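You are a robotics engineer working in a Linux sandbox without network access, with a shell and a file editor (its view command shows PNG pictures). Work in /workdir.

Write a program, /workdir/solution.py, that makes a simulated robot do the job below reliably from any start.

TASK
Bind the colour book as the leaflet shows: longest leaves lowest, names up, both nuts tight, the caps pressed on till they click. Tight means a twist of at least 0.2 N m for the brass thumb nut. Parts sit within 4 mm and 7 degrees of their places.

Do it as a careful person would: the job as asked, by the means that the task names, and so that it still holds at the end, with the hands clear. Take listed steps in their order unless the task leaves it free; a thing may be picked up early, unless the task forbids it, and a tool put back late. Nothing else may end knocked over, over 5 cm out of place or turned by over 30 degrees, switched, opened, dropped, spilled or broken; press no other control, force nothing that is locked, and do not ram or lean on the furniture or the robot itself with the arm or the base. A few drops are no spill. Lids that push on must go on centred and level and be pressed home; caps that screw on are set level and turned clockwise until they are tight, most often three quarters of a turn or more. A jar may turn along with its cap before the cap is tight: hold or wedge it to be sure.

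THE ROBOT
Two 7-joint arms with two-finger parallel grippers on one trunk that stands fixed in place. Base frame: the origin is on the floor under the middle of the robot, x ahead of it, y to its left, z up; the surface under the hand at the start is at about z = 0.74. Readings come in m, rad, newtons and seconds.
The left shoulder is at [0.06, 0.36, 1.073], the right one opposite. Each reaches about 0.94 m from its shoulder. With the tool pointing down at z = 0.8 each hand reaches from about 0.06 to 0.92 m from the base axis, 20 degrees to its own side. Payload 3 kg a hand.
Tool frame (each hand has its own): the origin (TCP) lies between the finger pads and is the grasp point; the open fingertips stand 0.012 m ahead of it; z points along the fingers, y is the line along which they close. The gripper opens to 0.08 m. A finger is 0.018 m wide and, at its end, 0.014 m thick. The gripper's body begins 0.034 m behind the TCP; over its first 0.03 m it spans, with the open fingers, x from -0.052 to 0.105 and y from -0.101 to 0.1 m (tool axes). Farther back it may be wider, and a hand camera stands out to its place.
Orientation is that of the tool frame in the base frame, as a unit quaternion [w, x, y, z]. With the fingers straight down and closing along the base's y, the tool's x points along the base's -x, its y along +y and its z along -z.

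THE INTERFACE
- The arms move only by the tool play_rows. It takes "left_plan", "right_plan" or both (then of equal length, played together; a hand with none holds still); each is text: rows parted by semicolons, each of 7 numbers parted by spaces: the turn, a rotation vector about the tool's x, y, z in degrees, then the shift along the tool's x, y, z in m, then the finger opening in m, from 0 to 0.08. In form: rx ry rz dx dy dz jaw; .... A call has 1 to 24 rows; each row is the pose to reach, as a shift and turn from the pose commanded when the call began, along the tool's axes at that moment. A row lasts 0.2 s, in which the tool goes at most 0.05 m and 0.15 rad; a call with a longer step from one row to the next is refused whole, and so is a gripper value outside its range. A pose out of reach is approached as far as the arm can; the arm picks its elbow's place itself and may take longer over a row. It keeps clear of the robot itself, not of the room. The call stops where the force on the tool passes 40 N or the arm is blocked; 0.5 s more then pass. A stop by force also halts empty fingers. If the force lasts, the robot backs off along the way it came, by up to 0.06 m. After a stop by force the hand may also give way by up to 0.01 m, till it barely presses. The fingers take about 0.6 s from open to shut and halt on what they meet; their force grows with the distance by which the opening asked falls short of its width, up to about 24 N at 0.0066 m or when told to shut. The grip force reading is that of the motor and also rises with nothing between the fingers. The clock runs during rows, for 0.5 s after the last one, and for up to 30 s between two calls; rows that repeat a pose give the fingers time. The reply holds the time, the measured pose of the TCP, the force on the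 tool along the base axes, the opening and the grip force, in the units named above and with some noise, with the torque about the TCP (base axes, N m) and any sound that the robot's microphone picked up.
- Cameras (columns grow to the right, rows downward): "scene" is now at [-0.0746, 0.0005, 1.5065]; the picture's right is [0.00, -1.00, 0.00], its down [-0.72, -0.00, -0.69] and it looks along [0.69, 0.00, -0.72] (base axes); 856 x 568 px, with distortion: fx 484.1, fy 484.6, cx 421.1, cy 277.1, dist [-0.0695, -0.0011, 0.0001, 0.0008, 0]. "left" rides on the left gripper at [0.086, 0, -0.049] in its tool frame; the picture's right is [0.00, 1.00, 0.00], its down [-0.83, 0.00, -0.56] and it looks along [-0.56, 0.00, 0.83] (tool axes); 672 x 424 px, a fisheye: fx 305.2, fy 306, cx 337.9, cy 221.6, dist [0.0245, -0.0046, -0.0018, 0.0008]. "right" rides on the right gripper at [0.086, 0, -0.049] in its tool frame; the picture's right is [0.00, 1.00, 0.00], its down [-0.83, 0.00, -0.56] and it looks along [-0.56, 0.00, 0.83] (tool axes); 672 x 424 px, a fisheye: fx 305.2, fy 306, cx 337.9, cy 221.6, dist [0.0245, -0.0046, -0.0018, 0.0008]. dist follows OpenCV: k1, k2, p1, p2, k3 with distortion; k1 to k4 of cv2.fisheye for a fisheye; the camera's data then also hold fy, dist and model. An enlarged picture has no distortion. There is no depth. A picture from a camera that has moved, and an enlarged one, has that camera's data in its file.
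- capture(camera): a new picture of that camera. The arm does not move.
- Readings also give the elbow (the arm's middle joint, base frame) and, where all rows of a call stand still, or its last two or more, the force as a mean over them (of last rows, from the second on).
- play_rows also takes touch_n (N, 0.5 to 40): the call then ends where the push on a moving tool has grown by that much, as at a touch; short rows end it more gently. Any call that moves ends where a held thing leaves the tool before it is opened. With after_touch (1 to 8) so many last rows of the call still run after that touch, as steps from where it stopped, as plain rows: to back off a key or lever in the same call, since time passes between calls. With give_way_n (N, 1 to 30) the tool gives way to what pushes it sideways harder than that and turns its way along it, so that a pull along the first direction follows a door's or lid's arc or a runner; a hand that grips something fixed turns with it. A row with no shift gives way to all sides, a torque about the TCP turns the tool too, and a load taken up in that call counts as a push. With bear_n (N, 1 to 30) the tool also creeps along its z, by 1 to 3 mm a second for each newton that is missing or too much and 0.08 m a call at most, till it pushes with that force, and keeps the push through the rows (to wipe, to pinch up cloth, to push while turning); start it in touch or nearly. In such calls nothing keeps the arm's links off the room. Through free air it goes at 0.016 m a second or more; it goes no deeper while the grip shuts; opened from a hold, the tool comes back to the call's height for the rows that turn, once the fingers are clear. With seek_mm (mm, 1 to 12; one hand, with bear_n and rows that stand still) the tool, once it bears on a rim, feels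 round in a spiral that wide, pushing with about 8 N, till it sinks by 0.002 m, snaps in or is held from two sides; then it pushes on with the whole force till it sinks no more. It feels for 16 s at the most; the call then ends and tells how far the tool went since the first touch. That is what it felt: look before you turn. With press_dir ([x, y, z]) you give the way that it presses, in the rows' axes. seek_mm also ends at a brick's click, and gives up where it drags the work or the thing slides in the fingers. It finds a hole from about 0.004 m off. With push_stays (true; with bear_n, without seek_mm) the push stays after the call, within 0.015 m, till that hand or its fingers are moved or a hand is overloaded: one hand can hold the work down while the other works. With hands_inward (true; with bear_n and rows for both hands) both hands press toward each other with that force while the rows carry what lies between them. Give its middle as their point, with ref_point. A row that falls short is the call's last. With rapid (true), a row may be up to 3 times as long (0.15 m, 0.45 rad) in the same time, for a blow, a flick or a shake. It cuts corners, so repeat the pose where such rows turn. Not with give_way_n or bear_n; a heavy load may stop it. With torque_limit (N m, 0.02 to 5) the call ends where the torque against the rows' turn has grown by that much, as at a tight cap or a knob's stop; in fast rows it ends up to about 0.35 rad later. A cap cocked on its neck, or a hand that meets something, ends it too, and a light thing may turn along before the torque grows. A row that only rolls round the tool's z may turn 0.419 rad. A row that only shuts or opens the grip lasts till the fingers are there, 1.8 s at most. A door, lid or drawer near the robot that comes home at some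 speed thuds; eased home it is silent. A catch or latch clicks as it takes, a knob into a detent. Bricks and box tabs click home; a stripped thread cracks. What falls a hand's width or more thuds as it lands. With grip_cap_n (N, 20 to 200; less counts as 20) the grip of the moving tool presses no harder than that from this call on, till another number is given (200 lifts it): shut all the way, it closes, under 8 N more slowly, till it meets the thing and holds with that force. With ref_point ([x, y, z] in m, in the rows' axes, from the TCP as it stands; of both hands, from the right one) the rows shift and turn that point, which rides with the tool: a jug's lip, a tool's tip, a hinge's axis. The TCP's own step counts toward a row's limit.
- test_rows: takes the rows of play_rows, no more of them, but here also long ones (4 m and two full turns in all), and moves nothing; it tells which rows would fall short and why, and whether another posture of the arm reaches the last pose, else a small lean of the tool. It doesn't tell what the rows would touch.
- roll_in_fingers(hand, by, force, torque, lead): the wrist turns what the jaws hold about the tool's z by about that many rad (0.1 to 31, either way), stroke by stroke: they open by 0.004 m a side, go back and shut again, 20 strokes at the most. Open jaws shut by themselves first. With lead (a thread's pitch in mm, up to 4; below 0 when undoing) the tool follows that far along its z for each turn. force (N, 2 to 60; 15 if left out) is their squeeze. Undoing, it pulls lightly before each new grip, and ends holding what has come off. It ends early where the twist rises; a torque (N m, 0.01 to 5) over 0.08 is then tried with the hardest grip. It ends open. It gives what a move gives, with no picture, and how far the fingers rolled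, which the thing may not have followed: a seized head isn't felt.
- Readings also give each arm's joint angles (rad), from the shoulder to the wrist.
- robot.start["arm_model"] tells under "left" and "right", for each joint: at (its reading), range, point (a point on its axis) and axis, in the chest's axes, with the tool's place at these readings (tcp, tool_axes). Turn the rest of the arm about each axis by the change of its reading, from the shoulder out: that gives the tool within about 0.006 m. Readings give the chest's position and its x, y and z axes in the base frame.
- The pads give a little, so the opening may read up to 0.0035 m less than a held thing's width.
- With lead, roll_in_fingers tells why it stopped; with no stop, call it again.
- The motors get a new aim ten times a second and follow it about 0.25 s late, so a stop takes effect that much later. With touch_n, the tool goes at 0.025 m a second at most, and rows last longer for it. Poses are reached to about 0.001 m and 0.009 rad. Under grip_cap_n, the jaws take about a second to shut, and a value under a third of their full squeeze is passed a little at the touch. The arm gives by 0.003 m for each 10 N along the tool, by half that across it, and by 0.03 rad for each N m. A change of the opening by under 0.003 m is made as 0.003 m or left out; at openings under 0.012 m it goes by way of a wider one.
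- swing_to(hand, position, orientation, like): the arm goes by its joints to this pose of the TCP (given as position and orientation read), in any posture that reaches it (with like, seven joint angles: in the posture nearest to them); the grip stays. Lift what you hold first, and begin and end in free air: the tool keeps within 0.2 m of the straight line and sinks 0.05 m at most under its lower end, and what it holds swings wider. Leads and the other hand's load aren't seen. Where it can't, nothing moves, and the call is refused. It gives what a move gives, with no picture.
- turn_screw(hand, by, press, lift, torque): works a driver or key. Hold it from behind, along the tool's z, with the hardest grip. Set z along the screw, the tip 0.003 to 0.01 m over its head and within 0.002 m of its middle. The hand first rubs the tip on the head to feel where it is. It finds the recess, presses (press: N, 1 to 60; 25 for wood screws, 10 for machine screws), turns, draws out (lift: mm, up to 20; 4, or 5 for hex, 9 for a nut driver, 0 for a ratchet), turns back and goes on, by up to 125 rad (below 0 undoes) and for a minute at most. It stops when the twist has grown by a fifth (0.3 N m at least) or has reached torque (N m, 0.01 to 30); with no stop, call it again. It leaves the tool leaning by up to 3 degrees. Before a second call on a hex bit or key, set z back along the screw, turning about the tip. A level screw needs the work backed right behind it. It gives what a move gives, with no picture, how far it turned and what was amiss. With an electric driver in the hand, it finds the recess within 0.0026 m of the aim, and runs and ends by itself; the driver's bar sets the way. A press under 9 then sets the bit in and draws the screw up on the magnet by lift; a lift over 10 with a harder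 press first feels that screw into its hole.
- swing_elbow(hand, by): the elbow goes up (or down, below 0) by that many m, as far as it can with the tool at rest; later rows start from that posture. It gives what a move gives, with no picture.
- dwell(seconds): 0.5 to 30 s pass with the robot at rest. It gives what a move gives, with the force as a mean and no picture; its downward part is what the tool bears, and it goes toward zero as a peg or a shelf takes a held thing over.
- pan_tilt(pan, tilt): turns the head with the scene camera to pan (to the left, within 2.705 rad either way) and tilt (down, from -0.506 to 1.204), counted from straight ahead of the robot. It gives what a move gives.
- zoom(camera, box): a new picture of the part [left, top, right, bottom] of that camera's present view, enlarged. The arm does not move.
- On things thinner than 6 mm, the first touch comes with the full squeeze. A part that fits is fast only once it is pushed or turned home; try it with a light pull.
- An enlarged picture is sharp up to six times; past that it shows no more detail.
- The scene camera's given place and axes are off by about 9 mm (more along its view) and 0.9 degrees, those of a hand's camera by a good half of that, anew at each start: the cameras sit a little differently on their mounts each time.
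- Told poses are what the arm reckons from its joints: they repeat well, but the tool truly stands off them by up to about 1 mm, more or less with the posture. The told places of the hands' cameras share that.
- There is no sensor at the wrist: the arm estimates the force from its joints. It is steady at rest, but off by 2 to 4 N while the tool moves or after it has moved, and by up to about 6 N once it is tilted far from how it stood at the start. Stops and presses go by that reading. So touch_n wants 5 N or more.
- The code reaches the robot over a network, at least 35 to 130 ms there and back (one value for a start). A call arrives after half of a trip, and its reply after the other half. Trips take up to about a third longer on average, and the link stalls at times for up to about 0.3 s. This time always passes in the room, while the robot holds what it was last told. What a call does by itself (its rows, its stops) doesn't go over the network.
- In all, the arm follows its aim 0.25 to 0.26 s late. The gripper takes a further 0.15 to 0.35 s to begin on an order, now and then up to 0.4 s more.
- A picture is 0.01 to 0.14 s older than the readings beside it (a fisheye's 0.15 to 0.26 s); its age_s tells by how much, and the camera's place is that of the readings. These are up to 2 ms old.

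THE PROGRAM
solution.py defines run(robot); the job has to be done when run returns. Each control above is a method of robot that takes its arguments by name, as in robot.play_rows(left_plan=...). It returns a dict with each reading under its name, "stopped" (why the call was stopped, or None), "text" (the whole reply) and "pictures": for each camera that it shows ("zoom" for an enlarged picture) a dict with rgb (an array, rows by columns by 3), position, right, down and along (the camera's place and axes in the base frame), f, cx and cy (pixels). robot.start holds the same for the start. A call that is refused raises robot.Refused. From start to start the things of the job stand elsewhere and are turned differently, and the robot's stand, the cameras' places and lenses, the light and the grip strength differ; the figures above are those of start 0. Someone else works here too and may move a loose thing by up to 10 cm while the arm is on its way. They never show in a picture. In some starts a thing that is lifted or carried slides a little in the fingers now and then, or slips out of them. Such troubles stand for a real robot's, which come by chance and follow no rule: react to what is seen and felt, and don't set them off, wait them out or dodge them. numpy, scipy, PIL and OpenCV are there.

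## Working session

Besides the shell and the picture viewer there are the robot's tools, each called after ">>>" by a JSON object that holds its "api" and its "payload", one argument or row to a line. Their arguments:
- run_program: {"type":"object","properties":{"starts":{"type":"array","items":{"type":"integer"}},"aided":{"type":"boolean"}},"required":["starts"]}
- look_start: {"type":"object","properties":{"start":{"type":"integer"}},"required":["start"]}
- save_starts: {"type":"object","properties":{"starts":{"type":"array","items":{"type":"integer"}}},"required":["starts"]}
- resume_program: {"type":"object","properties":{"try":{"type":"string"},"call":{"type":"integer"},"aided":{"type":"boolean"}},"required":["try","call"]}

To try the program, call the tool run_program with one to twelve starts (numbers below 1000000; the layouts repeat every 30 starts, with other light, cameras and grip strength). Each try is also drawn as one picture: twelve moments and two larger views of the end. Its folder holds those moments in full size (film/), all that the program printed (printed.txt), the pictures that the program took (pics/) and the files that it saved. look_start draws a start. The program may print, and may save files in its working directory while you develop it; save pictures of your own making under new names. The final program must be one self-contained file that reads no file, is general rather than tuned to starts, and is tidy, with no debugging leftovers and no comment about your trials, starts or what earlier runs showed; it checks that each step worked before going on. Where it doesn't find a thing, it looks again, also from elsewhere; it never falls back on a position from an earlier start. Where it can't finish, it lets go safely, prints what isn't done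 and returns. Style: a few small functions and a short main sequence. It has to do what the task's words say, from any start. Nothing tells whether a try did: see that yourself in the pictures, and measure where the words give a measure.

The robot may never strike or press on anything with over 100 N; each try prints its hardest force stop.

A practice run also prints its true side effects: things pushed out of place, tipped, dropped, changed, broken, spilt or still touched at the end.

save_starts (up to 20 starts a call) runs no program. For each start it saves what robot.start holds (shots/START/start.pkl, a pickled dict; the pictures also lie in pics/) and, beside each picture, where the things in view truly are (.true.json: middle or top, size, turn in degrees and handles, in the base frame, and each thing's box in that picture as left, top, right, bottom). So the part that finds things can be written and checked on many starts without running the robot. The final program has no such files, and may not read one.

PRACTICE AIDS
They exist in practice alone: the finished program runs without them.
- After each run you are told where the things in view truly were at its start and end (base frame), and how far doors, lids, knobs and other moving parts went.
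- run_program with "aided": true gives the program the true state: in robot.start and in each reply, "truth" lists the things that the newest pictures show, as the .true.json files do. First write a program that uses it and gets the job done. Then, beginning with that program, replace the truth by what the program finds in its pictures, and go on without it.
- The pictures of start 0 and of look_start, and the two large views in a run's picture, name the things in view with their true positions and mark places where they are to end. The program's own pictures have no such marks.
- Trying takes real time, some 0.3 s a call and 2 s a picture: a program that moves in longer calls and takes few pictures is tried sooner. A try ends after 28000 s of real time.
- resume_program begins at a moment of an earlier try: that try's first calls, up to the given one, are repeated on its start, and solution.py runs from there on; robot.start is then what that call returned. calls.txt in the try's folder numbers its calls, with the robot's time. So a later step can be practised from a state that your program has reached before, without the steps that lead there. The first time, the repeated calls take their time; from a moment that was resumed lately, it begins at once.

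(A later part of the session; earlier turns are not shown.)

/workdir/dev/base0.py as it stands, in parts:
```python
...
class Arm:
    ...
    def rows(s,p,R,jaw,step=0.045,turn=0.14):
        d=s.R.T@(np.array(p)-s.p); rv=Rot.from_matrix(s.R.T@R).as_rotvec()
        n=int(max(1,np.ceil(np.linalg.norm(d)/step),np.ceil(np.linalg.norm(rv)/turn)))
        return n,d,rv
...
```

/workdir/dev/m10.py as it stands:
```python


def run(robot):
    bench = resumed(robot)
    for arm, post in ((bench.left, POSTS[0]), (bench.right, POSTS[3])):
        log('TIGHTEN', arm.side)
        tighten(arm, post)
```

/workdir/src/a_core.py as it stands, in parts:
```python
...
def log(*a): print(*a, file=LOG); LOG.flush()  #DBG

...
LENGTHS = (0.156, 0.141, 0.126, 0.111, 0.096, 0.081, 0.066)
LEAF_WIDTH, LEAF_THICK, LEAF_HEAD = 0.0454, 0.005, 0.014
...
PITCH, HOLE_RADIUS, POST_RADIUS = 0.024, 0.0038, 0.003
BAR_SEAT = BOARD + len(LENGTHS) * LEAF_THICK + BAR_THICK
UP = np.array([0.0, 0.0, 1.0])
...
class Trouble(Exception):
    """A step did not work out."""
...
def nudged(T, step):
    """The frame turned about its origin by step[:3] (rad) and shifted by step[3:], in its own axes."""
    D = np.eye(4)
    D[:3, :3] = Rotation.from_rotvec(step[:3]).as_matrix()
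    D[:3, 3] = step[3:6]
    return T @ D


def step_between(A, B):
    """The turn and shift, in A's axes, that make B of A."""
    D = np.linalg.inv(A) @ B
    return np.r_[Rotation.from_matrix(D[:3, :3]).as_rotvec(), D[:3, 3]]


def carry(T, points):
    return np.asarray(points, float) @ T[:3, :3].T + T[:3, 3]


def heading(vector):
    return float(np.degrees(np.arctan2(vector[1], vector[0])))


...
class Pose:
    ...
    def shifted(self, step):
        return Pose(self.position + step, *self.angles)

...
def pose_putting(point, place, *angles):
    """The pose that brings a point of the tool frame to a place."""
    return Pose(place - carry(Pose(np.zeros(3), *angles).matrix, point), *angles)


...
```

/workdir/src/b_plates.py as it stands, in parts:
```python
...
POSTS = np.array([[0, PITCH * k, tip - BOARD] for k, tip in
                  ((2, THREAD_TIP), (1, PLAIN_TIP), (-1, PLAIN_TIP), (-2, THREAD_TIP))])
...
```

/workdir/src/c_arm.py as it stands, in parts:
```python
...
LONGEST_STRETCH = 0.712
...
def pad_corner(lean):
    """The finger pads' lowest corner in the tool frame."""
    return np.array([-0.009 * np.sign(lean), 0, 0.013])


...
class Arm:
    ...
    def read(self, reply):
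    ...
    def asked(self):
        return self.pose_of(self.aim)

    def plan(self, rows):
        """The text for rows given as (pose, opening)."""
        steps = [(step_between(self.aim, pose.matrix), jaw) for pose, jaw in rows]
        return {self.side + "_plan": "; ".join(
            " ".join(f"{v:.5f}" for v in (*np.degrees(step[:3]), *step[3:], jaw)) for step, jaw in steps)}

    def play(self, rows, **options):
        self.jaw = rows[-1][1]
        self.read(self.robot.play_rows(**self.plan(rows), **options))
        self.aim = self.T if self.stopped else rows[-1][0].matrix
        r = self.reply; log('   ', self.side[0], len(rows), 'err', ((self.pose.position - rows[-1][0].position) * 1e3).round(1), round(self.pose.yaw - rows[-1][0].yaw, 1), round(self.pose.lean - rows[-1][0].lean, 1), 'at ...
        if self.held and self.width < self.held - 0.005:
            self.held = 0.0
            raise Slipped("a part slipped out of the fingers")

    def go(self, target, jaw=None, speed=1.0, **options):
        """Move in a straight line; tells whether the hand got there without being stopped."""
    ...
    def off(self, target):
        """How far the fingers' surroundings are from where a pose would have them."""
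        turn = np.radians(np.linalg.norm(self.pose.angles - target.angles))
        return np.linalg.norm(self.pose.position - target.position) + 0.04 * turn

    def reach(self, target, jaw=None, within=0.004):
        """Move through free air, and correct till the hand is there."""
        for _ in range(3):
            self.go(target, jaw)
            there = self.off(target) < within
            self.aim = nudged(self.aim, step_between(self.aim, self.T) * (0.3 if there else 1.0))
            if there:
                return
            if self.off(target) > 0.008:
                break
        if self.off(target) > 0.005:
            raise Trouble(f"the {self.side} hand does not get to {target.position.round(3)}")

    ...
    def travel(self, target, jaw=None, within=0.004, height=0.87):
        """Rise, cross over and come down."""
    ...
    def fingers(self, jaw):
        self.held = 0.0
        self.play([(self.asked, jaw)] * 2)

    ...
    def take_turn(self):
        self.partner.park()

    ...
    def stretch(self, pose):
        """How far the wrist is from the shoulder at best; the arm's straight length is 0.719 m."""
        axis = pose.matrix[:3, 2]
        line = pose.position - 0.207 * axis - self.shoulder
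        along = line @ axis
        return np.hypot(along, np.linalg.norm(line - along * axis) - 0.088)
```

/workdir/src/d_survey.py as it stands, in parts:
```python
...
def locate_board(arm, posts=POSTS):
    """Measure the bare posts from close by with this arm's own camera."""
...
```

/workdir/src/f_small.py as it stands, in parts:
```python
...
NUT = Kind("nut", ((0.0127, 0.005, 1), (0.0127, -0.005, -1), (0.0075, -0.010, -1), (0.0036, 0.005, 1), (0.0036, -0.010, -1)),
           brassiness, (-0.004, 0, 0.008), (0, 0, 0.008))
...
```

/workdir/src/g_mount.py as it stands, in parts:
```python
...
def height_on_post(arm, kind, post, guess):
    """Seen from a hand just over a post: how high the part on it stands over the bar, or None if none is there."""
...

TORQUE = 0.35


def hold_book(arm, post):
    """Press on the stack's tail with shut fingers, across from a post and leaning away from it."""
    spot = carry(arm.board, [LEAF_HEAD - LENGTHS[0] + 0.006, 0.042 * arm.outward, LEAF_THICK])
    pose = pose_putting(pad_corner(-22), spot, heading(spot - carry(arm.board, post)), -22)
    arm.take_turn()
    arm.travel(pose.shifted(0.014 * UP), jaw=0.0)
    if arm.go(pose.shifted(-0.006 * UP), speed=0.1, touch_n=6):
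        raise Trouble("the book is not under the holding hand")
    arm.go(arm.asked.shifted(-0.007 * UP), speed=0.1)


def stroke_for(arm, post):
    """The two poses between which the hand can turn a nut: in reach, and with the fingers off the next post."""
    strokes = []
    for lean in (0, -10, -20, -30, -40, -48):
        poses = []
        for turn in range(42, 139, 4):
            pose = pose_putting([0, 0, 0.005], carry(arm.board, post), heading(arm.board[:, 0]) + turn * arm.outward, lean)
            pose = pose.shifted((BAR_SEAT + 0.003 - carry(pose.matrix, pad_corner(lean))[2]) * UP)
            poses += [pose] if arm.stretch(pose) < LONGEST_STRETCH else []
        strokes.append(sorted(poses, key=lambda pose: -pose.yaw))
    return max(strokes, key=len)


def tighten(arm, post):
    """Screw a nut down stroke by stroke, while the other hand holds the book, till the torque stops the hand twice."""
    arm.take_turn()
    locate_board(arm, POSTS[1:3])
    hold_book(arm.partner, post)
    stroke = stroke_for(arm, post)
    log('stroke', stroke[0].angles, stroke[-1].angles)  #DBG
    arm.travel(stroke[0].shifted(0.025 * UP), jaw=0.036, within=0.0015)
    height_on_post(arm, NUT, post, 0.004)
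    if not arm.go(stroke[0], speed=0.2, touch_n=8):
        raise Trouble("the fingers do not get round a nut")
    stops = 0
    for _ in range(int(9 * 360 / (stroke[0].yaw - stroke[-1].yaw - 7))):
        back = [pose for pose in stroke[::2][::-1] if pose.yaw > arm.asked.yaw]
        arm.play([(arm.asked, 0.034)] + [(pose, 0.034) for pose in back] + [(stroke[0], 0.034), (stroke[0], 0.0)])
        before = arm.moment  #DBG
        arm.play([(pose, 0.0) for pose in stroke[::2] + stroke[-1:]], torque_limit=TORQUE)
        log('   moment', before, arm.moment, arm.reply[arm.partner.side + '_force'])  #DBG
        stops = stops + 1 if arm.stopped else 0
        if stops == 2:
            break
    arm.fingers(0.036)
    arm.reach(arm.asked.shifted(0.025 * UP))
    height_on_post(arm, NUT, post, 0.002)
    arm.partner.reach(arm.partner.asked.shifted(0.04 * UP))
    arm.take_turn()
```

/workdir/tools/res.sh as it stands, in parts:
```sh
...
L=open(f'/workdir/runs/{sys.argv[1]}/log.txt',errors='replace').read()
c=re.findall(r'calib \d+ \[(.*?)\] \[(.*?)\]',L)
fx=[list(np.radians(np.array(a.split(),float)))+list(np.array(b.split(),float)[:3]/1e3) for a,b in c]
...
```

>>> {"api": "resume_program", "payload": {
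  "try": "033_start4",
  "call": 448
}}

```text
start 4: the program ran to its end; ended at 740 s after 24 calls; force stops 0; side effects: book orange1 is still touched; picture: runs/034_start4/film.png
truly, at the start (base frame, m): clay shade leaf middle [0.796, 0.272, 0.759], turned -90.0 degrees; sage shade leaf middle [0.653, 0.272, 0.759], turned -90.0 degrees; pine shade leaf middle [0.781, 0.198, 0.759], turned -90.0 degrees; mist shade leaf middle [0.638, 0.198, 0.759], turned -90.0 degrees; peach shade leaf middle [0.819, 0.124, 0.759], turned -90.0 degrees; brick shade leaf middle [0.675, 0.124, 0.759], turned -90.0 degrees; moss shade leaf middle [0.804, 0.05, 0.759], turned -90.0 degrees; amber shade leaf middle [0.661, 0.05, 0.759], turned -90.0 degrees; willow shade leaf middle [0.819, -0.21, 0.759], turned -90.0 degrees; ivy shade leaf middle [0.675, -0.21, 0.759], turned -90.0 degrees; rust shade leaf middle [0.781, -0.284, 0.759], turned -90.0 degrees; shell shade leaf middle [0.638, -0.284, 0.759], turned -90.0 degrees; fern shade leaf middle [0.796, -0.358, 0.759], turned -90.0 degrees; apricot shade leaf middle [0.653, -0.358, 0.759], turned -90.0 degrees; clamp bar middle [0.588, -0.08, 0.76], turned -90.0 degrees; brass thumb nut middle [0.78, -0.435, 0.756], turned 30.0 degrees
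truly, at the end (base frame, m): clay shade leaf middle [0.734, -0.115, 0.773], turned -91.0 degrees; sage shade leaf middle [0.749, -0.043, 0.783], turned -90.0 degrees; pine shade leaf middle [0.718, -0.044, 0.763], turned -90.0 degrees; mist shade leaf middle [0.763, -0.044, 0.793], turned -90.0 degrees; peach shade leaf middle [0.755, -0.115, 0.788], turned -90.0 degrees; brick shade leaf middle [0.726, -0.114, 0.768], turned -91.0 degrees; moss shade leaf middle [0.741, -0.045, 0.778], turned -90.0 degrees; amber shade leaf middle [0.74, -0.115, 0.778], turned -91.0 degrees; willow shade leaf middle [0.756, -0.044, 0.788], turned -90.0 degrees; ivy shade leaf middle [0.726, -0.045, 0.768], turned -90.0 degrees; rust shade leaf middle [0.719, -0.115, 0.763], turned -90.0 degrees; shell shade leaf middle [0.763, -0.116, 0.793], turned -90.0 degrees; fern shade leaf middle [0.733, -0.045, 0.773], turned -90.0 degrees; apricot shade leaf middle [0.749, -0.115, 0.783], turned -90.0 degrees; clamp bar middle [0.783, -0.079, 0.799], turned -90.0 degrees; brass thumb nut middle [0.782, -0.128, 0.816], turned 147.0 degrees
```

```bash
cd /workdir; cat runs/034_start4/log.txt | cut -c1-420
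```

```text
0.734
[138.   0.   0.] [ 0.7814 -0.0313  0.8185] left hand would fall short: row 1 (row 1: the arm would meet the other arm; short by 0.027 m and 0.506 rad; no clear posture reaches the last pose from here; it does with the tool turned by [-0.349, -0.384, 0.0] rad about the base axes) ['stopped', 'left hand would fall short', 'pictures']
0.734
[126.   0.   0.] [ 0.7814 -0.0313  0.8185] left hand would fall short: row 1 (row 1: the arm would meet the other arm; short by 0.026 m and 0.524 rad; no clear posture reaches the last pose from here; it does with the tool turned by [-0.087, -0.524, 0.0] rad about the base axes) ['stopped', 'left hand would fall short', 'pictures']
0.734
[110.   0.   0.] [ 0.7814 -0.0313  0.8185] left hand would fall short: row 1 (row 1: the arm is stretched; short by 0.004 m and 0.087 rad; no clear posture reaches the last pose from here; it does with the tool turned by [-0.227, -0.471, 0.0] rad about the base axes) ['stopped', 'left hand would fall short', 'pictures']
0.734
[90.  0.  0.] [ 0.7814 -0.0313  0.8185] left hand would fall short: row 1 (row 1: the arm is stretched; short by 0.005 m and 0.14 rad; no clear posture reaches the last pose from here; it does with the tool turned by [-0.367, -0.367, 0.0] rad about the base axes) ['stopped', 'left hand would fall short', 'pictures']
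0.701
[138. -10.   0.] [ 0.7808 -0.0307  0.8199] left hand would fall short: row 1 (row 1: the arm would meet the other arm; short by 0.025 m and 0.332 rad; another posture of the arm reaches the last pose) ['stopped', 'left hand would fall short', 'pictures']
0.704
[126. -10.   0.] [ 0.7809 -0.0306  0.8199] left hand would fall short: row 1 (row 1: the arm would meet the other arm; short by 0.021 m and 0.332 rad; another posture of the arm reaches the last pose) ['stopped', 'left hand would fall short', 'pictures']
0.709
[110. -10.   0.] [ 0.7811 -0.0305  0.8199] every row is in reach ['stopped', 'every row is in reach', 'pictures']
0.718
[ 90. -10.   0.] [ 0.7814 -0.0304  0.8199] every row is in reach ['stopped', 'every row is in reach', 'pictures']
0.673
[138. -20.   0.] [ 0.7802 -0.0302  0.8208] left hand would fall short: row 1 (row 1: the arm would meet the other arm; short by 0.024 m and 0.157 rad; another posture of the arm reaches the last pose) ['stopped', 'left hand would fall short', 'pictures']
0.677
[126. -20.   0.] [ 0.7804 -0.0299  0.8208] every row is in reach ['stopped', 'every row is in reach', 'pictures']
0.687
[110. -20.   0.] [ 0.7808 -0.0297  0.8208] every row is in reach ['stopped', 'every row is in reach', 'pictures']
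0.705
[ 90. -20.   0.] [ 0.7814 -0.0296  0.8208] every row is in reach ['stopped', 'every row is in reach', 'pictures']
0.651
[138. -30.   0.] [ 0.7796 -0.0296  0.8213] left hand would fall short: row 1 (row 1: the arm would meet the other arm; short by 0.025 m and 0.0 rad; another posture of the arm reaches the last pose) ['stopped', 'left hand would fall short', 'pictures']
0.657
[126. -30.   0.] [ 0.78   -0.0293  0.8213] every row is in reach ['stopped', 'every row is in reach', 'pictures']
0.67
[110. -30.   0.] [ 0.7806 -0.029   0.8213] every row is in reach ['stopped', 'every row is in reach', 'pictures']
0.695
[ 90. -30.   0.] [ 0.7814 -0.0288  0.8213] every row is in reach ['stopped', 'every row is in reach', 'pictures']
0.637
[138. -40.   0.] [ 0.779  -0.0292  0.8212] left hand would fall short: row 1 (row 1: the arm would meet the other arm; short by 0.025 m and 0.175 rad; another posture of the arm reaches the last pose) ['stopped', 'left hand would fall short', 'pictures']
0.642
[126. -40.   0.] [ 0.7795 -0.0287  0.8212] every row is in reach ['stopped', 'every row is in reach', 'pictures']
0.657
[110. -40.   0.] [ 0.7803 -0.0283  0.8212] every row is in reach ['stopped', 'every row is in reach', 'pictures']
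0.688
[ 90. -40.   0.] [ 0.7814 -0.0281  0.8212] every row is in reach ['stopped', 'every row is in reach', 'pictures']
    l 6 err [-0.3 -0.1 24.3] 0.0 0.0 at [ 0.7792 -0.0316  0.8456] 138 -30 0.1 f [-1.9  0.1  1.9] w 0.0362 j [ 0.9  1.  -0.5  1.3  1.   0.5 -0.9] 740.1 {'touch_n': 8}  
clock: 740.1
left_position: [0.7792, -0.0316, 0.8456]
left_orientation: [0.241, 0.346, 0.902, -0.093]
left_force: [-1.9, 0.1, 1.9]
left_moment: [0.24, 0.03, 0.21]
left_width: 0.0362
left_gripper_force: 0.0
left_joint angles: [0.855, 1.047, -0.49, 1.292, 1.019, 0.511, -0.852]
left_elbow: [0.2931, 0.1512, 1.1682]
left hand out of reach, approached as far as the arm can: row 1 (row 1: the arm would meet the other arm; short by 0.004 m and 0.0 rad)
right_position: [0.649, -0.1194, 0.7841]
right_orientation: [0.185, -0.288, 0.938, 0.054]
right_force: [-2.9, 0.0, 13.8]
right_moment: [-0.29, 0.03, 0.03]
right_width: 0.0
right_gripper_force: 19.5
right_joint angles: [0.517, 0.677, -0.042, 2.026, 0.85, 0.079, -0.942]
right_elbow: [0.2899, -0.2342, 1.268]
left joints allow a turn about the tool's z of: [0.0, -0.349]
chest position: [-0.0002, 0.0, 1.073]
chest axes: [[1.0, 0.0, 0.0003], [0.0, 1.0, -0.0001], [-0.0003, 0.0001, 1.0]]
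head pan, tilt: [-0.15, 0.768]
```

```bash
cd /workdir
python3 - <<'E'
p='src/c_arm.py'; s=open(p).read()
old=s[s.index('    def play(self, rows'):s.index("        r = self.reply; log('   ', self.side[0]")]
new='''    def can_reach(self, *poses):
        return "would fall short" not in self.robot.test_rows(**self.plan([(pose, self.jaw) for pose in poses]))["text"]

    def play(self, rows, **options):
        self.jaw = rows[-1][1]
        reply = self.robot.play_rows(**self.plan(rows), **options)
        self.read(reply)
        if "out of reach" in reply["text"] and self.off(rows[-1][0]) > 0.002:
            self.stopped = self.stopped or "out of reach"
        self.aim = self.T if self.stopped else rows[-1][0].matrix
        if "out of reach" in reply["text"]: log('   SHORT', [l for l in reply['text'].split('\\n') if 'out of reach' in l])  #DBG
'''
s=s.replace(old,new)
s=s.replace("options or '', self.stopped or '',","options or '', (self.stopped or '')[:70],")
open(p,'w').write(s)

p='src/g_mount.py'; s=open(p).read()
old=s[s.index('def hold_book('):s.index('def stroke_for(')]
new='''def hold_book(arm, post):
    """Press with shut fingers on the corner of the stack that is farthest from a post, leaning away from it."""
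    spot = carry(arm.board, [LEAF_HEAD - LENGTHS[0] - 0.001, (1.5 * PITCH + LEAF_WIDTH / 2) * arm.outward, LEAF_THICK])
    pose = pose_putting(pad_corner(-15), spot, heading(spot - carry(arm.board, post)), -15)
    arm.take_turn()
    arm.travel(pose.shifted(0.012 * UP), jaw=0.0)
    if arm.go(pose.shifted(-0.008 * UP), speed=0.1, touch_n=6):
        raise Trouble("the book is not under the holding hand")
    arm.go(arm.asked.shifted(-0.007 * UP), speed=0.1)


'''
s=s.replace(old,new)
s=s.replace('''    log('stroke', stroke[0].angles, stroke[-1].angles)  #DBG
    arm.travel(stroke[0].shifted(0.025 * UP), jaw=0.036, within=0.0015)
    height_on_post(arm, NUT, post, 0.004)
    if not arm.go(stroke[0], speed=0.2, touch_n=8):
''','''    log('stroke', stroke[0].angles, stroke[-1].angles)  #DBG
    middle = stroke[len(stroke) // 2]
    arm.travel(middle.shifted(0.025 * UP), jaw=0.036, within=0.0015)
    stroke = [pose for pose in stroke if arm.can_reach(middle, pose)]
    log('stroke', stroke[0].angles, stroke[-1].angles, len(stroke))  #DBG
    height_on_post(arm, NUT, post, 0.004)
    if not arm.go(middle, speed=0.2, touch_n=8):
''')
s=s.replace("stops = stops + 1 if arm.stopped else 0",'stops = stops + 1 if "torque" in (arm.stopped or "") else 0')
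open(p,'w').write(s)
E
grep -a -h -m2 -o "stopped in row [0-9]* (right hand): the [a-z]* [^;]*" runs/030_start4/log.txt; grep -a torque_limit runs/030_start4/log.txt | cut -c170-400 | sort | uniq -c | sort -rn | head -5; tools/res.sh 018_start4 dev/m10.py
```

```text
stopped in row 4 (right hand): the torque grew by the amount asked
stopped in row 5 (right hand): the torque grew by the amount asked
      1 } stopped in row 5 (right hand): the torque grew by the amount asked; the commanded pose is now the measured one 
      1 : 1}  
      1 1}  
      1 0.45} stopped in row 4 (right hand): the torque grew by the amount asked; the commanded pose is now the measured one 
      1 0.45}  
```

>>> {"api": "resume_program", "payload": {
  "try": "031_start4",
  "call": 433
}}

```text
start 4: the program crashed; ended at 1191 s after 193 calls; force stops 0; side effects: none; picture: runs/035_start4/film.png
truly, at the start (base frame, m): clay shade leaf middle [0.796, 0.272, 0.759], turned -90.0 degrees; sage shade leaf middle [0.653, 0.272, 0.759], turned -90.0 degrees; pine shade leaf middle [0.781, 0.198, 0.759], turned -90.0 degrees; mist shade leaf middle [0.638, 0.198, 0.759], turned -90.0 degrees; peach shade leaf middle [0.819, 0.124, 0.759], turned -90.0 degrees; brick shade leaf middle [0.675, 0.124, 0.759], turned -90.0 degrees; moss shade leaf middle [0.804, 0.05, 0.759], turned -90.0 degrees; amber shade leaf middle [0.661, 0.05, 0.759], turned -90.0 degrees; willow shade leaf middle [0.819, -0.21, 0.759], turned -90.0 degrees; ivy shade leaf middle [0.675, -0.21, 0.759], turned -90.0 degrees; rust shade leaf middle [0.781, -0.284, 0.759], turned -90.0 degrees; shell shade leaf middle [0.638, -0.284, 0.759], turned -90.0 degrees; fern shade leaf middle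 [0.796, -0.358, 0.759], turned -90.0 degrees; apricot shade leaf middle [0.653, -0.358, 0.759], turned -90.0 degrees; clamp bar middle [0.588, -0.08, 0.76], turned -90.0 degrees; brass thumb nut middle [0.78, -0.435, 0.756], turned 30.0 degrees
truly, at the end (base frame, m): clay shade leaf middle [0.709, -0.097, 0.773], turned -113.0 degrees; sage shade leaf middle [0.749, -0.038, 0.783], turned -113.0 degrees; pine shade leaf middle [0.721, -0.027, 0.763], turned -112.0 degrees; mist shade leaf middle [0.764, -0.043, 0.793], turned -115.0 degrees; peach shade leaf middle [0.73, -0.107, 0.788], turned -113.0 degrees; brick shade leaf middle [0.703, -0.094, 0.768], turned -113.0 degrees; moss shade leaf middle [0.742, -0.036, 0.778], turned -112.0 degrees; amber shade leaf middle [0.716, -0.1, 0.778], turned -113.0 degrees; willow shade leaf middle [0.756, -0.041, 0.788], turned -113.0 degrees; ivy shade leaf middle [0.729, -0.03, 0.768], turned -112.0 degrees; rust shade leaf middle [0.695, -0.092, 0.763], turned -114.0 degrees; shell shade leaf middle [0.737, -0.109, 0.793], turned -114.0 degrees; fern shade leaf middle [0.735, -0.033, 0.773], turned -112.0 degrees; apricot shade leaf middle [0.723, -0.104, 0.783], turned -113.0 degrees; clamp bar middle [0.768, -0.084, 0.799], turned -113.0 degrees; brass thumb nut middle [0.749, -0.128, 0.816], turned 125.0 degrees
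Traceback (most recent call last):
  File "solution.py", line 1448, in run
    tighten(arm, post)
    ~~~~~~~^^^^^^^^^^^
  File "solution.py", line 1373, in tighten
    locate_board(arm, POSTS[1:3])
    ~~~~~~~~~~~~^^^^^^^^^^^^^^^^^
  File "solution.py", line 750, in locate_board
    raise Trouble("the board's posts are not to be made out")
<run_path>.Trouble: the board's posts are not to be made out
```

```bash
cd /workdir; R=$(ls runs | tail -1); grep -a -v -E '^ +[lr] [0-9]+ err|shot|contrast|moment' runs/$R/log.txt | cut -c1-220 | head -40; grep -a -c torque_limit runs/$R/log.txt;  grep -a -A1 torque_limit runs/$R/log.txt | grep -a -v '^--' | sed -E 's/ j \[[^]]*\]//; s/ +/ /g; s/\[ /[/g; s/ \]/]/g; s/\{.torque_limit.: 0.35\}//' | paste - - | cut -c1-230 | awk 'NR%4==0 || /stopped/'
```

```text
TIGHTEN left
fit_board [ 0.7813 -0.0808  0.7612] -0.07 96 0.98
stroke [137.9278 -30.       0.    ] [ 81.9278 -30.       0.    ]
stroke [137.9278 -30.       0.    ] [ 81.9278 -30.       0.    ] 15
fit_part nut [ 0.7823 -0.0326  0.8187] tilt 1 to 83 score 0.79
   on post [0.9192 0.2782 6.2373]
fit_part nut [ 0.7827 -0.0324  0.8141] tilt 2 to -34 score 0.62
   on post [1.3471 0.4219 1.6465]
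TIGHTEN right
   swing [0.6201 0.4601 0.9799] [40.0303  9.872  -0.0547] [-0.11, 0.112, -0.054, 2.224, -0.134, 0.661, -2.506] 1152.6 None
fit_board [ 0.7751 -0.0847  0.7616] -3.09 96 0.73
board 0.4250057
board 0.49142203
board 0.25169483
board 0.39328358
board 0.3885653
fit_board [0.7629 0.1644 0.761 ] 31.47 96 0.56
board 0.45587778
board 0.5223953
fit_board [0.7118 0.1854 0.7596] 36.87 96 0.49
board 0.42567876
board 0.5077766
61
 l 9 err [-1.2 -0.5 -1.] -0.3 0.1 at [0.7805 -0.0309 0.8203] 82 -30 0.1 f [-2.9 -1.1 4.2] w 0.0246 762.9  	 moment [0.17 0.05 0.16] [0.14 0.07 0.1] [-2.6, -0.7, 13.4]
 l 9 err [-0.7 0.2 -2.] -0.2 -0.0 at [0.781 -0.0302 0.8193] 82 -30 0.1 f [-3.5 -0.2 1.1] w 0.0246 788.6  	 moment [0.17 0.06 0.19] [0.11 0.04 -0.03] [-1.3, -0.8, 13.1]
 l 9 err [-0.5 1.1 -2.1] 0.1 0.1 at [0.7812 -0.0293 0.8192] 82 -30 0.0 f [-4.1 0.3 2.6] w 0.0246 814.2  	 moment [0.05 0.05 0.17] [0.16 -0.24 0.32] [-0.9, -0.8, 12.7]
 l 9 err [-0.6 1.6 -2.4] 0.0 -0.1 at [0.7811 -0.0288 0.8189] 82 -30 0.0 f [0.4 0.2 2.8] w 0.0246 838.9  	 moment [0.25 0.09 0.15] [0.24 0.2 0.03] [0.0, 0.3, 13.2]
 l 9 err [-1. 1.6 -2.6] 0.1 0.1 at [0.7807 -0.0288 0.8187] 82 -30 0.0 f [-3.7 1.6 2.5] w 0.0246 865.3  	 moment [0.04 -0.21 0.18] [-0.02 -0.04 0.21] [0.0, -0.2, 12.5]
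 l 9 err [-1.2 1.9 -3.6] -0.2 0.0 at [0.7805 -0.0285 0.8177] 82 -30 0.0 f [-5.5 1.6 4.9] w 0.0246 890.3  	 moment [0.17 -0.04 0.21] [0.18 -0.13 0.19] [-0.9, 0.4, 12.2]
 l 9 err [-0. 3.6 -3.8] -0.2 0.1 at [0.7817 -0.0268 0.8175] 82 -30 -0.0 f [0. 3.4 2.] w 0.0246 917.5  	 moment [-0.1 0.06 0.02] [0.23 -0.06 -0.03] [-1.6, -0.3, 13.4]
 l 9 err [-0.1 3.5 -3.9] -0.1 0.1 at [0.7816 -0.0269 0.8174] 82 -30 0.0 f [-1.2 4.9 4.8] w 0.0246 944.3  	 moment [0.06 0.11 0.14] [-0.07 0.06 0.07] [-0.6, 0.5, 12.8]
 l 9 err [-0.4 2.9 -4.] -0.0 0.1 at [0.7813 -0.0275 0.8173] 82 -30 -0.1 f [0.7 2.5 6.3] w 0.0246 971.2  	 moment [0.26 0.34 0.3] [0.12 0.15 0.12] [-0.7, 0.4, 12.6]
 l 9 err [-0.4 3.9 -4.1] 0.2 0.3 at [0.7813 -0.0265 0.8172] 82 -30 0.1 f [-2.3 2.3 4.] w 0.0246 998.4  	 moment [0.06 0.14 0.04] [0.01 -0.05 0.2] [-0.7, 0.5, 11.4]
 l 9 err [-0.5 4. -4.3] 0.2 -0.0 at [0.7812 -0.0264 0.817] 82 -30 -0.0 f [-4.9 3. 8.] w 0.0246 1025.0  	 moment [0.12 -0.01 0.12] [0.23 0.1 0.24] [0.1, 0.4, 10.6]
 l 9 err [-1.2 3.6 -4.2] 0.5 0.3 at [0.7805 -0.0268 0.8171] 82 -30 0.0 f [-5.8 3.2 7.5] w 0.0246 1050.6  	 moment [0.18 0.17 0.16] [-0.03 0.12 0.2] [-0.4, -0.1, 10.9]
 l 9 err [-1. 2.7 -4.1] 0.9 0.2 at [0.7807 -0.0277 0.8172] 83 -30 0.0 f [-2.5 -2.6 5.3] w 0.0246 1077.2  	 moment [-0.07 -0.22 0.14] [0.07 0.03 0.42] [-0.8, 0.2, 11.3]
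 l 9 err [-1.7 3.6 -4.4] 52.0 -0.5 at [0.78 -0.0268 0.8169] 134 -30 -0.0 f [-2.3 -0.5 -0.4] w 0.0248 1103.4  stopped in row 4 (left hand): the torque grew by the amount asked; the 	 moment [0.14 0.25 0.21] [0.08 -0.13 0.35] [-1.0,
 l 9 err [-1. -0.4 -0.1] 52.1 0.0 at [0.7807 -0.0308 0.8212] 134 -30 0.0 f [-1.6 -2.5 4.] w 0.0246 1118.0  stopped in row 3 (left hand): the torque grew by the amount asked; the 	 moment [0.11 0.27 -0.14] [-0.11 0.32 0.05] [1.2, 0
 l 9 err [-1.8 1.6 1.2] 31.7 0.4 at [0.7799 -0.0288 0.8225] 114 -30 0.0 f [-0.5 -1.2 1.4] w 0.0243 1127.9  stopped in row 6 (left hand): the torque grew by the amount asked; the 	 moment [-0.19 0.19 0.14] [0.07 0.25 0.13] [-0.1, 1
 l 9 err [-0.9 0.8 0.7] 28.6 0.2 at [0.7808 -0.0296 0.822] 111 -30 -0.3 f [-2.1 2.8 1.9] w 0.0243 1133.3  stopped in row 6 (left hand): the torque grew by the amount asked; the 	 moment [0.1 0.13 -0.06] [0.04 0.16 0.28] [-0.2, 0.7
```

```bash
cd /workdir; R=035_start4; grep -a -E '^ +[lr] [0-9]+ err|moment' runs/$R/log.txt | sed -E 's/ j \[[^]]*\]//; s/ +/ /g; s/\[ /[/g; s/ \]/]/g; s/\{.torque_limit.: 0.35\}/T/; s/stopped in row ([0-9]+).*/STOP \1/' > /tmp/l.txt; sed -n '1,14p' /tmp/l.txt; echo ...; grep -n -E ' 10(5[0-9]|[6-9][0-9])\.[0-9]| 11[0-3][0-9]\.[0-9]' /tmp/l.txt | head -1; awk '/ 1070\.| 1071\.| 1072\.| 1073\.| 1074\./{f=1} f' /tmp/l.txt | head -42
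```

```text
 l 5 err [0. -0.6 0.4] -0.1 -0.1 at [0.7393 -0.0755 0.8704] 0 28 0.1 f [0. 1.1 1.4] w 0.0602 713.7 
 l 4 err [0.7 -0.3 0.4] -0.1 -0.1 at [0.74 -0.0752 0.8365] 0 28 0.1 f [-0.9 -0.7 4.] w 0.0602 715.1 
 l 6 err [-0.1 -0.1 0.1] 0.0 0.0 at [0.7399 -0.0753 0.9301] 0 28 0.1 f [0.2 2.5 1.8] w 0.0602 717.2 
 l 16 err [-2.5 -0.9 0.9] 0.3 0.4 at [0.6175 0.4591 0.9809] 40 10 -0.3 f [-1. -0.2 1.3] w 0.0602 721.0 
 r 17 err [-0.9 0.3 -0.7] -0.0 -0.0 at [0.6424 -0.1353 0.8693] -143 -15 0.1 f [-0.5 -0.2 0.8] w 0.0 725.0 
 r 5 err [0.1 -0.2 -0.1] 0.1 -0.0 at [0.6434 -0.1358 0.7935] -143 -15 0.1 f [-0.4 -0.1 0.9] w 0.0 726.6 
 r 8 err [-0.7 0.5 7.9] 0.1 -0.0 at [0.6426 -0.1351 0.7815] -143 -15 0.1 f [-0.8 -1.4 1.1] w 0.0 728.2 {'touch_n': 6} STOP 5
 r 5 err [0.9 0. 6.1] -0.0 -0.5 at [0.6435 -0.1351 0.7806] -143 -16 0.4 f [-5.7 -0.7 14.4] w 0.0 729.9 
 l 15 err [-0.1 0.1 -0.8] 0.2 0.2 at [0.7804 -0.0304 0.8692] 110 -30 0.3 f [0.2 0.5 0.] w 0.0362 733.5 
 l 4 err [0.6 0.7 -0.2] 0.0 0.1 at [0.7811 -0.0298 0.8461] 110 -30 -0.2 f [-2.2 -0.6 0.5] w 0.0362 734.9 
 l 6 err [-0. -0.1 -0.8] 0.0 0.1 at [0.7805 -0.0306 0.8205] 110 -30 -0.2 f [0. 0. 4.4] w 0.0362 738.7 {'touch_n': 8} 
 l 7 err [0.6 -0. -1.2] 0.0 0.0 at [0.7801 -0.0312 0.8201] 138 -30 -0.2 f [-1.3 -0.3 1.2] w 0.0262 742.5 
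 l 9 err [-0.9 -0.4 -1.2] -0.2 0.2 at [0.7808 -0.0308 0.8201] 82 -30 0.0 f [-3.2 -0.3 -0.9] w 0.0262 744.9 T 
 moment [0.15 -0.11 0.33] [0. 0.1 0.17] [-2.8, -0.8, 13.5]
...
154: l 9 err [-1.2 3.6 -4.2] 0.5 0.3 at [0.7805 -0.0268 0.8171] 82 -30 0.0 f [-5.8 3.2 7.5] w 0.0246 1050.6 T 
 l 9 err [-0.8 2.8 -4.1] 0.8 0.3 at [0.7809 -0.0276 0.8172] 83 -30 0.2 f [-6.2 2.5 8.3] w 0.0246 1070.5 T 
 moment [0.23 0.19 0.14] [-0.12 0.32 0.44] [0.3, 0.4, 10.5]
 l 11 err [-0.6 3.8 -4.2] 0.2 -0.3 at [0.7789 -0.0274 0.8171] 138 -30 -0.0 f [-2.7 2.7 5.6] w 0.0246 1074.8 
 l 9 err [-1. 2.7 -4.1] 0.9 0.2 at [0.7807 -0.0277 0.8172] 83 -30 0.0 f [-2.5 -2.6 5.3] w 0.0246 1077.2 T 
 moment [-0.07 -0.22 0.14] [0.07 0.03 0.42] [-0.8, 0.2, 11.3]
 l 10 err [-0.6 4. -4.6] 0.3 -0.1 at [0.7789 -0.0272 0.8167] 138 -30 0.2 f [-1.1 2.4 4.6] w 0.0246 1081.3 
 l 9 err [-2. 1.8 -4.7] 1.0 -0.0 at [0.7797 -0.0286 0.8166] 83 -30 0.4 f [-11.8 2.4 9.4] w 0.0257 1083.7 T 
 moment [-0.03 0.26 0.15] [-0.13 0.13 0.51] [0.2, 0.2, 11.1]
 l 11 err [-0.5 4.2 -4.4] 0.3 -0.1 at [0.779 -0.027 0.8169] 138 -30 0.1 f [-3.5 2. 8.7] w 0.0246 1087.9 
 l 9 err [-1.9 1.6 -4.7] 1.0 -0.1 at [0.7798 -0.0288 0.8166] 83 -30 0.2 f [-9.3 -0.9 7.2] w 0.0257 1091.1 T 
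 moment [0.32 0.16 0.32] [0.1 0.02 0.54] [0.0, 0.7, 11.1]
 l 10 err [-0.7 4.3 -4.2] 0.2 -0.3 at [0.7788 -0.0269 0.8171] 138 -30 0.1 f [-4.2 1.6 5.7] w 0.0246 1095.5 
 l 9 err [-1.3 1.8 -4.6] 1.1 -0.1 at [0.7804 -0.0286 0.8167] 83 -30 0.1 f [-6. -1.8 9.6] w 0.0254 1098.3 T 
 moment [0.16 0.01 0.33] [0.21 0.11 0.54] [0.9, 0.5, 11.0]
 l 10 err [0.1 4.9 -4.4] 0.2 -0.2 at [0.7796 -0.0263 0.8169] 138 -30 0.0 f [-0.7 2.7 7.4] w 0.0246 1102.2 
 l 9 err [-1.7 3.6 -4.4] 52.0 -0.5 at [0.78 -0.0268 0.8169] 134 -30 -0.0 f [-2.3 -0.5 -0.4] w 0.0248 1103.4 T STOP 4
 moment [0.14 0.25 0.21] [0.08 -0.13 0.35] [-1.0, 0.6, 1.5]
 l 4 err [-0.1 0.5 0.5] -1.5 -0.1 at [0.7794 -0.0307 0.8218] 136 -30 0.6 f [-1. 4.4 2.7] w 0.0308 1110.4 
 l 9 err [0.3 -0.1 0.3] -0.3 0.0 at [0.782 -0.0305 0.8216] 82 -30 0.2 f [1.2 -0.7 5.] w 0.0254 1112.8 T 
 moment [-0.5 0.14 -0.28] [0.09 0.51 0.28] [-0.7, 1.7, 3.0]
 l 11 err [2.1 2. 0.1] -0.6 0.1 at [0.7816 -0.0292 0.8214] 137 -30 0.0 f [2.8 5.1 2.9] w 0.0246 1116.8 
 l 9 err [-1. -0.4 -0.1] 52.1 0.0 at [0.7807 -0.0308 0.8212] 134 -30 0.0 f [-1.6 -2.5 4.] w 0.0246 1118.0 T STOP 3
 moment [0.11 0.27 -0.14] [-0.11 0.32 0.05] [1.2, 0.7, 1.4]
 l 4 err [0.2 1.3 0.] -0.3 0.1 at [0.7797 -0.0299 0.8213] 138 -30 0.1 f [-1.3 -0.2 2.7] w 0.0246 1120.0 
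 l 9 err [1.1 2.9 0.8] -0.3 -0.2 at [0.7828 -0.0275 0.8221] 82 -30 0.0 f [-2.4 1.4 3.7] w 0.0254 1122.4 T 
 moment [0.22 0.03 0.03] [0.12 -0.04 0.01] [-1.7, -0.6, 0.4]
 l 10 err [-0.2 1.5 1.3] -0.2 0.0 at [0.7793 -0.0297 0.8226] 138 -30 -0.3 f [-2.9 3.1 3.3] w 0.0259 1126.3 
 l 9 err [-1.8 1.6 1.2] 31.7 0.4 at [0.7799 -0.0288 0.8225] 114 -30 0.0 f [-0.5 -1.2 1.4] w 0.0243 1127.9 T STOP 6
 moment [-0.19 0.19 0.14] [0.07 0.25 0.13] [-0.1, 1.6, 0.2]
 l 7 err [-0.3 0.2 0.3] 0.2 -0.4 at [0.7792 -0.031 0.8216] 138 -30 0.0 f [-3. 2.5 2.5] w 0.0259 1131.5 
 l 9 err [-0.9 0.8 0.7] 28.6 0.2 at [0.7808 -0.0296 0.822] 111 -30 -0.3 f [-2.1 2.8 1.9] w 0.0243 1133.3 T STOP 6
 moment [0.1 0.13 -0.06] [0.04 0.16 0.28] [-0.2, 0.7, 0.6]
 l 2 err [0. 0. -0.1] 0.0 0.0 at [0.7808 -0.0296 0.8219] 111 -30 -0.3 f [-0.7 1.7 2.1] w 0.0362 1134.7 
 l 4 err [0.5 -0.4 0.4] 0.0 0.0 at [0.7813 -0.03 0.8474] 111 -30 -0.3 f [-0.3 0.1 2.4] w 0.0362 1136.1 
 r 4 err [2. 0. 6.8] -0.1 -0.6 at [0.6446 -0.1351 0.8213] -143 -16 0.5 f [-0.6 0.5 0.4] w 0.0 1137.9 
 r 4 err [-0.3 0.2 0.3] -0.1 -0.2 at [0.6423 -0.1349 0.8148] -143 -15 0.1 f [-0.5 0.7 1.4] w 0.0 1139.3 
 r 6 err [-0.2 0.3 0.] 0.0 0.0 at [0.6421 -0.1346 0.93] -143 -15 0.1 f [-1.2 0.3 0.8] w 0.0 1141.1 
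 r 17 err [0.5 0.5 0.5] -0.1 -0.1 at [0.6205 -0.4595 0.9805] -40 10 -0.0 f [0.2 -0.4 0.4] w 0.0 1145.1 
 l 5 err [-0.3 0.1 -0.2] 0.0 0.0 at [0.781 -0.0299 0.9298] 111 -30 -0.3 f [-2.8 0. 1.] w 0.0362 1146.7 
 l 15 err [2.7 1.2 -0.5] -0.3 0.0 at [0.6227 0.4612 0.9795] 40 10 0.0 f [1.1 0.3 0.2] w 0.0362 1150.3 
 r 13 err [-2.2 0.5 -0.8] 0.5 0.1 at [0.7411 -0.0826 0.8692] 1 28 -0.2 f [-0.3 -1. 0.9] w 0.03 1155.8 
 r 4 err [-0.8 0.2 -0.6] -0.1 0.0 at [0.7425 -0.0829 0.8313] 0 28 -0.1 f [-0.1 -0.6 1.8] w 0.03 1157.2 
```

View /workdir/runs/035_start4/film.png

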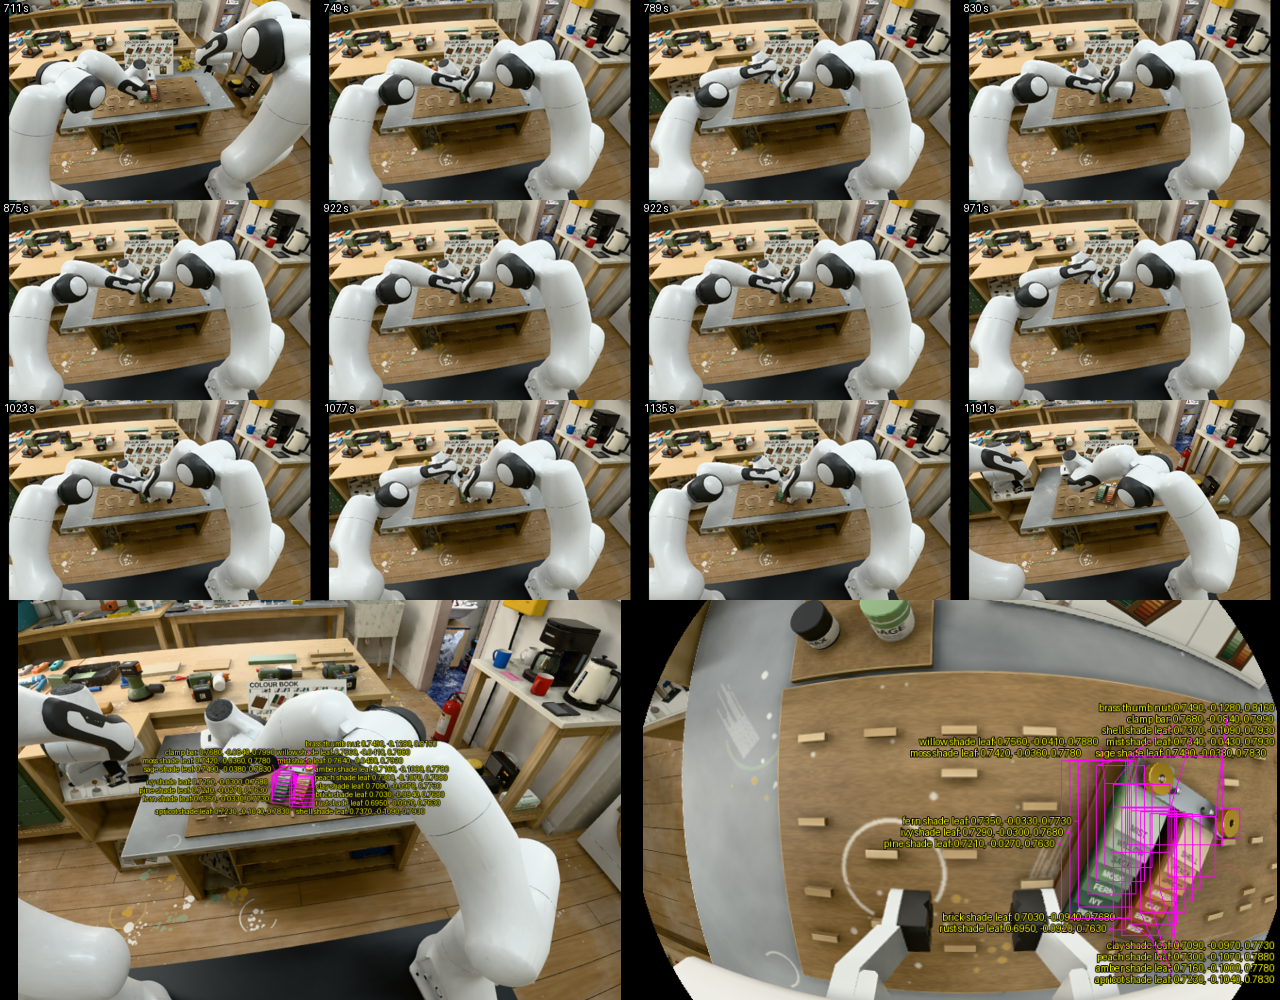

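```bash
cd /workdir
python3 - <<'E'
p='src/c_arm.py'; s=open(p).read()
s=s.replace('''        self.read(reply)
        if "out of reach"''','''        self.read(reply)
        self.partner.read(reply)
        if self.stopped:
            self.partner.aim = self.partner.T
        if "out of reach"''')
s=s.replace('''    def reach(self, target, jaw=None, within=0.004):
        """Move through free air, and correct till the hand is there."""
        for _ in range(3):
            self.go(target, jaw)
            there = self.off(target) < within
            self.aim = nudged(self.aim, step_between(self.aim, self.T) * (0.3 if there else 1.0))
''','''    def recheck(self, share):
        """In free air: take up a share of the difference between where the hand is and where it was sent."""
        self.aim = nudged(self.aim, step_between(self.aim, self.T) * share)

    def reach(self, target, jaw=None, within=0.004):
        """Move through free air, and correct till the hand is there."""
        for _ in range(3):
            self.go(target, jaw)
            there = self.off(target) < within
            self.recheck(0.3 if there else 1.0)
''')
open(p,'w').write(s)

p='src/g_mount.py'; s=open(p).read()
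old=s[s.index('TORQUE = '):]
new='''TORQUE = 0.27
NUT_GAPE = 0.035


def touch_book(arm, post):
    """Set shut fingers on the corner of the stack that is farthest from a post, leaning away from it."""
    spot = carry(arm.board, [LEAF_HEAD - LENGTHS[0] - 0.001, (1.5 * PITCH + LEAF_WIDTH / 2) * arm.outward, LEAF_THICK])
    pose = pose_putting(pad_corner(-15), spot, heading(spot - carry(arm.board, post)), -15)
    arm.take_turn()
    arm.travel(pose.shifted(0.012 * UP), jaw=0.0)
    if arm.go(pose.shifted(-0.008 * UP), speed=0.1, touch_n=6):
        raise Trouble("the book is not under the holding hand")
    return pose.position[2]


def bear_down(arm, height):
    """Keep the book pressed to the tray; every stop of either hand takes the push away."""
    for _ in range(3):
        if arm.force[2] > 9 or arm.pose.position[2] < height - 0.007:
            break
        arm.go(arm.asked.shifted(-(16 - max(arm.force[2], 0)) / 1800 * UP), speed=0.1)
    if arm.force[2] < 9 or arm.pose.position[2] < height - 0.007:
        raise Trouble("the book is not under the holding hand")


def stroke_for(arm, post):
    """The poses through which the hand can turn a nut clockwise: in reach, and with the fingers off the next post."""
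    strokes = []
    for lean in (0, -10, -20, -30, -40, -48):
        poses = []
        for turn in range(42, 139, 4):
            pose = pose_putting([0, 0, 0.005], carry(arm.board, post), heading(arm.board[:, 0]) + turn * arm.outward, lean)
            pose = pose.shifted((BAR_SEAT + 0.003 - carry(pose.matrix, pad_corner(lean))[2]) * UP)
            poses += [pose] if arm.stretch(pose) < LONGEST_STRETCH else []
        strokes.append(sorted(poses, key=lambda pose: -pose.yaw))
    return max(strokes, key=len)


def turn_nut(arm, stroke):
    """Open, swing back, grip the nut and turn it; tells whether the torque ended the turn."""
    back = [pose for pose in stroke[::2][::-1] if pose.yaw > arm.asked.yaw]
    arm.play([(arm.asked, NUT_GAPE)] + [(pose, NUT_GAPE) for pose in back + stroke[:1]])
    arm.recheck(0.4)
    before = arm.moment  #DBG
    arm.play([(stroke[0], NUT_GAPE), (stroke[0], 0.0)])
    arm.play([(pose, 0.0) for pose in stroke[::2] + stroke[-1:]], torque_limit=TORQUE)
    log('   moment', before, arm.moment, arm.partner.force)  #DBG
    if arm.width < 2 * NUT.radius - 0.004:
        raise Trouble("the fingers miss a nut")
    return "torque" in (arm.stopped or "")


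def tighten(arm, post):
    """Screw a nut down stroke by stroke, while the other hand holds the book, till the torque keeps stopping it."""
    arm.take_turn()
    locate_board(arm, POSTS[1:3])
    height = touch_book(arm.partner, post)
    bear_down(arm.partner, height)
    stroke = stroke_for(arm, post)
    middle = stroke[len(stroke) // 2]
    arm.travel(middle.shifted(0.025 * UP), jaw=NUT_GAPE, within=0.0015)
    stroke = [pose for pose in stroke if arm.can_reach(middle, pose)]
    log('stroke', stroke[0].angles, stroke[-1].angles, len(stroke))  #DBG
    height_on_post(arm, NUT, post, 0.004)
    if not arm.go(middle, speed=0.2, touch_n=8):
        raise Trouble("the fingers do not get round a nut")
    stops = 0
    for _ in range(int(9 * 360 / (stroke[0].yaw - stroke[-1].yaw))):
        bear_down(arm.partner, height)
        stops = stops + 1 if turn_nut(arm, stroke) else 0
        if stops == 3:
            break
    arm.fingers(NUT_GAPE)
    arm.reach(arm.asked.shifted(0.025 * UP))
    height_on_post(arm, NUT, post, 0.002)
    arm.partner.reach(arm.partner.asked.shifted(0.04 * UP))
    arm.take_turn()
'''
s=s.replace(old,new); open(p,'w').write(s)
E
cat > tools/tq.sh <<'E'
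#!/bin/bash
# tq.sh RUN : compact view of the tightening
L=/workdir/runs/$1/log.txt
grep -a -E 'TIGHTEN|^stroke|on post|SHORT|torque_limit|moment|fit_board' $L | sed -n '/TIGHTEN/,$p' | python3 -c "
import sys,re
out=''
for l in sys.stdin:
    if 'torque_limit' in l: st='!' if 'stopped' in l else ''; e=re.search(r'err \[(.*?)\]',l).group(1).split(); continue
    if 'moment' in l:
        v=[x.split() for x in re.findall(r'\[(.*?)\]',l)]
        out+='%.2f%s/%d(%.0f) '%(float(v[1][2])-float(v[0][2]),st,float(v[2][2]),max(abs(float(x)) for x in e)); continue
    out+='\n'+re.sub(' +',' ',l.strip())+' '
print(out)"
E
chmod +x tools/tq.sh; tools/res.sh 018_start4 dev/m10.py
```

```text
(no output)
```

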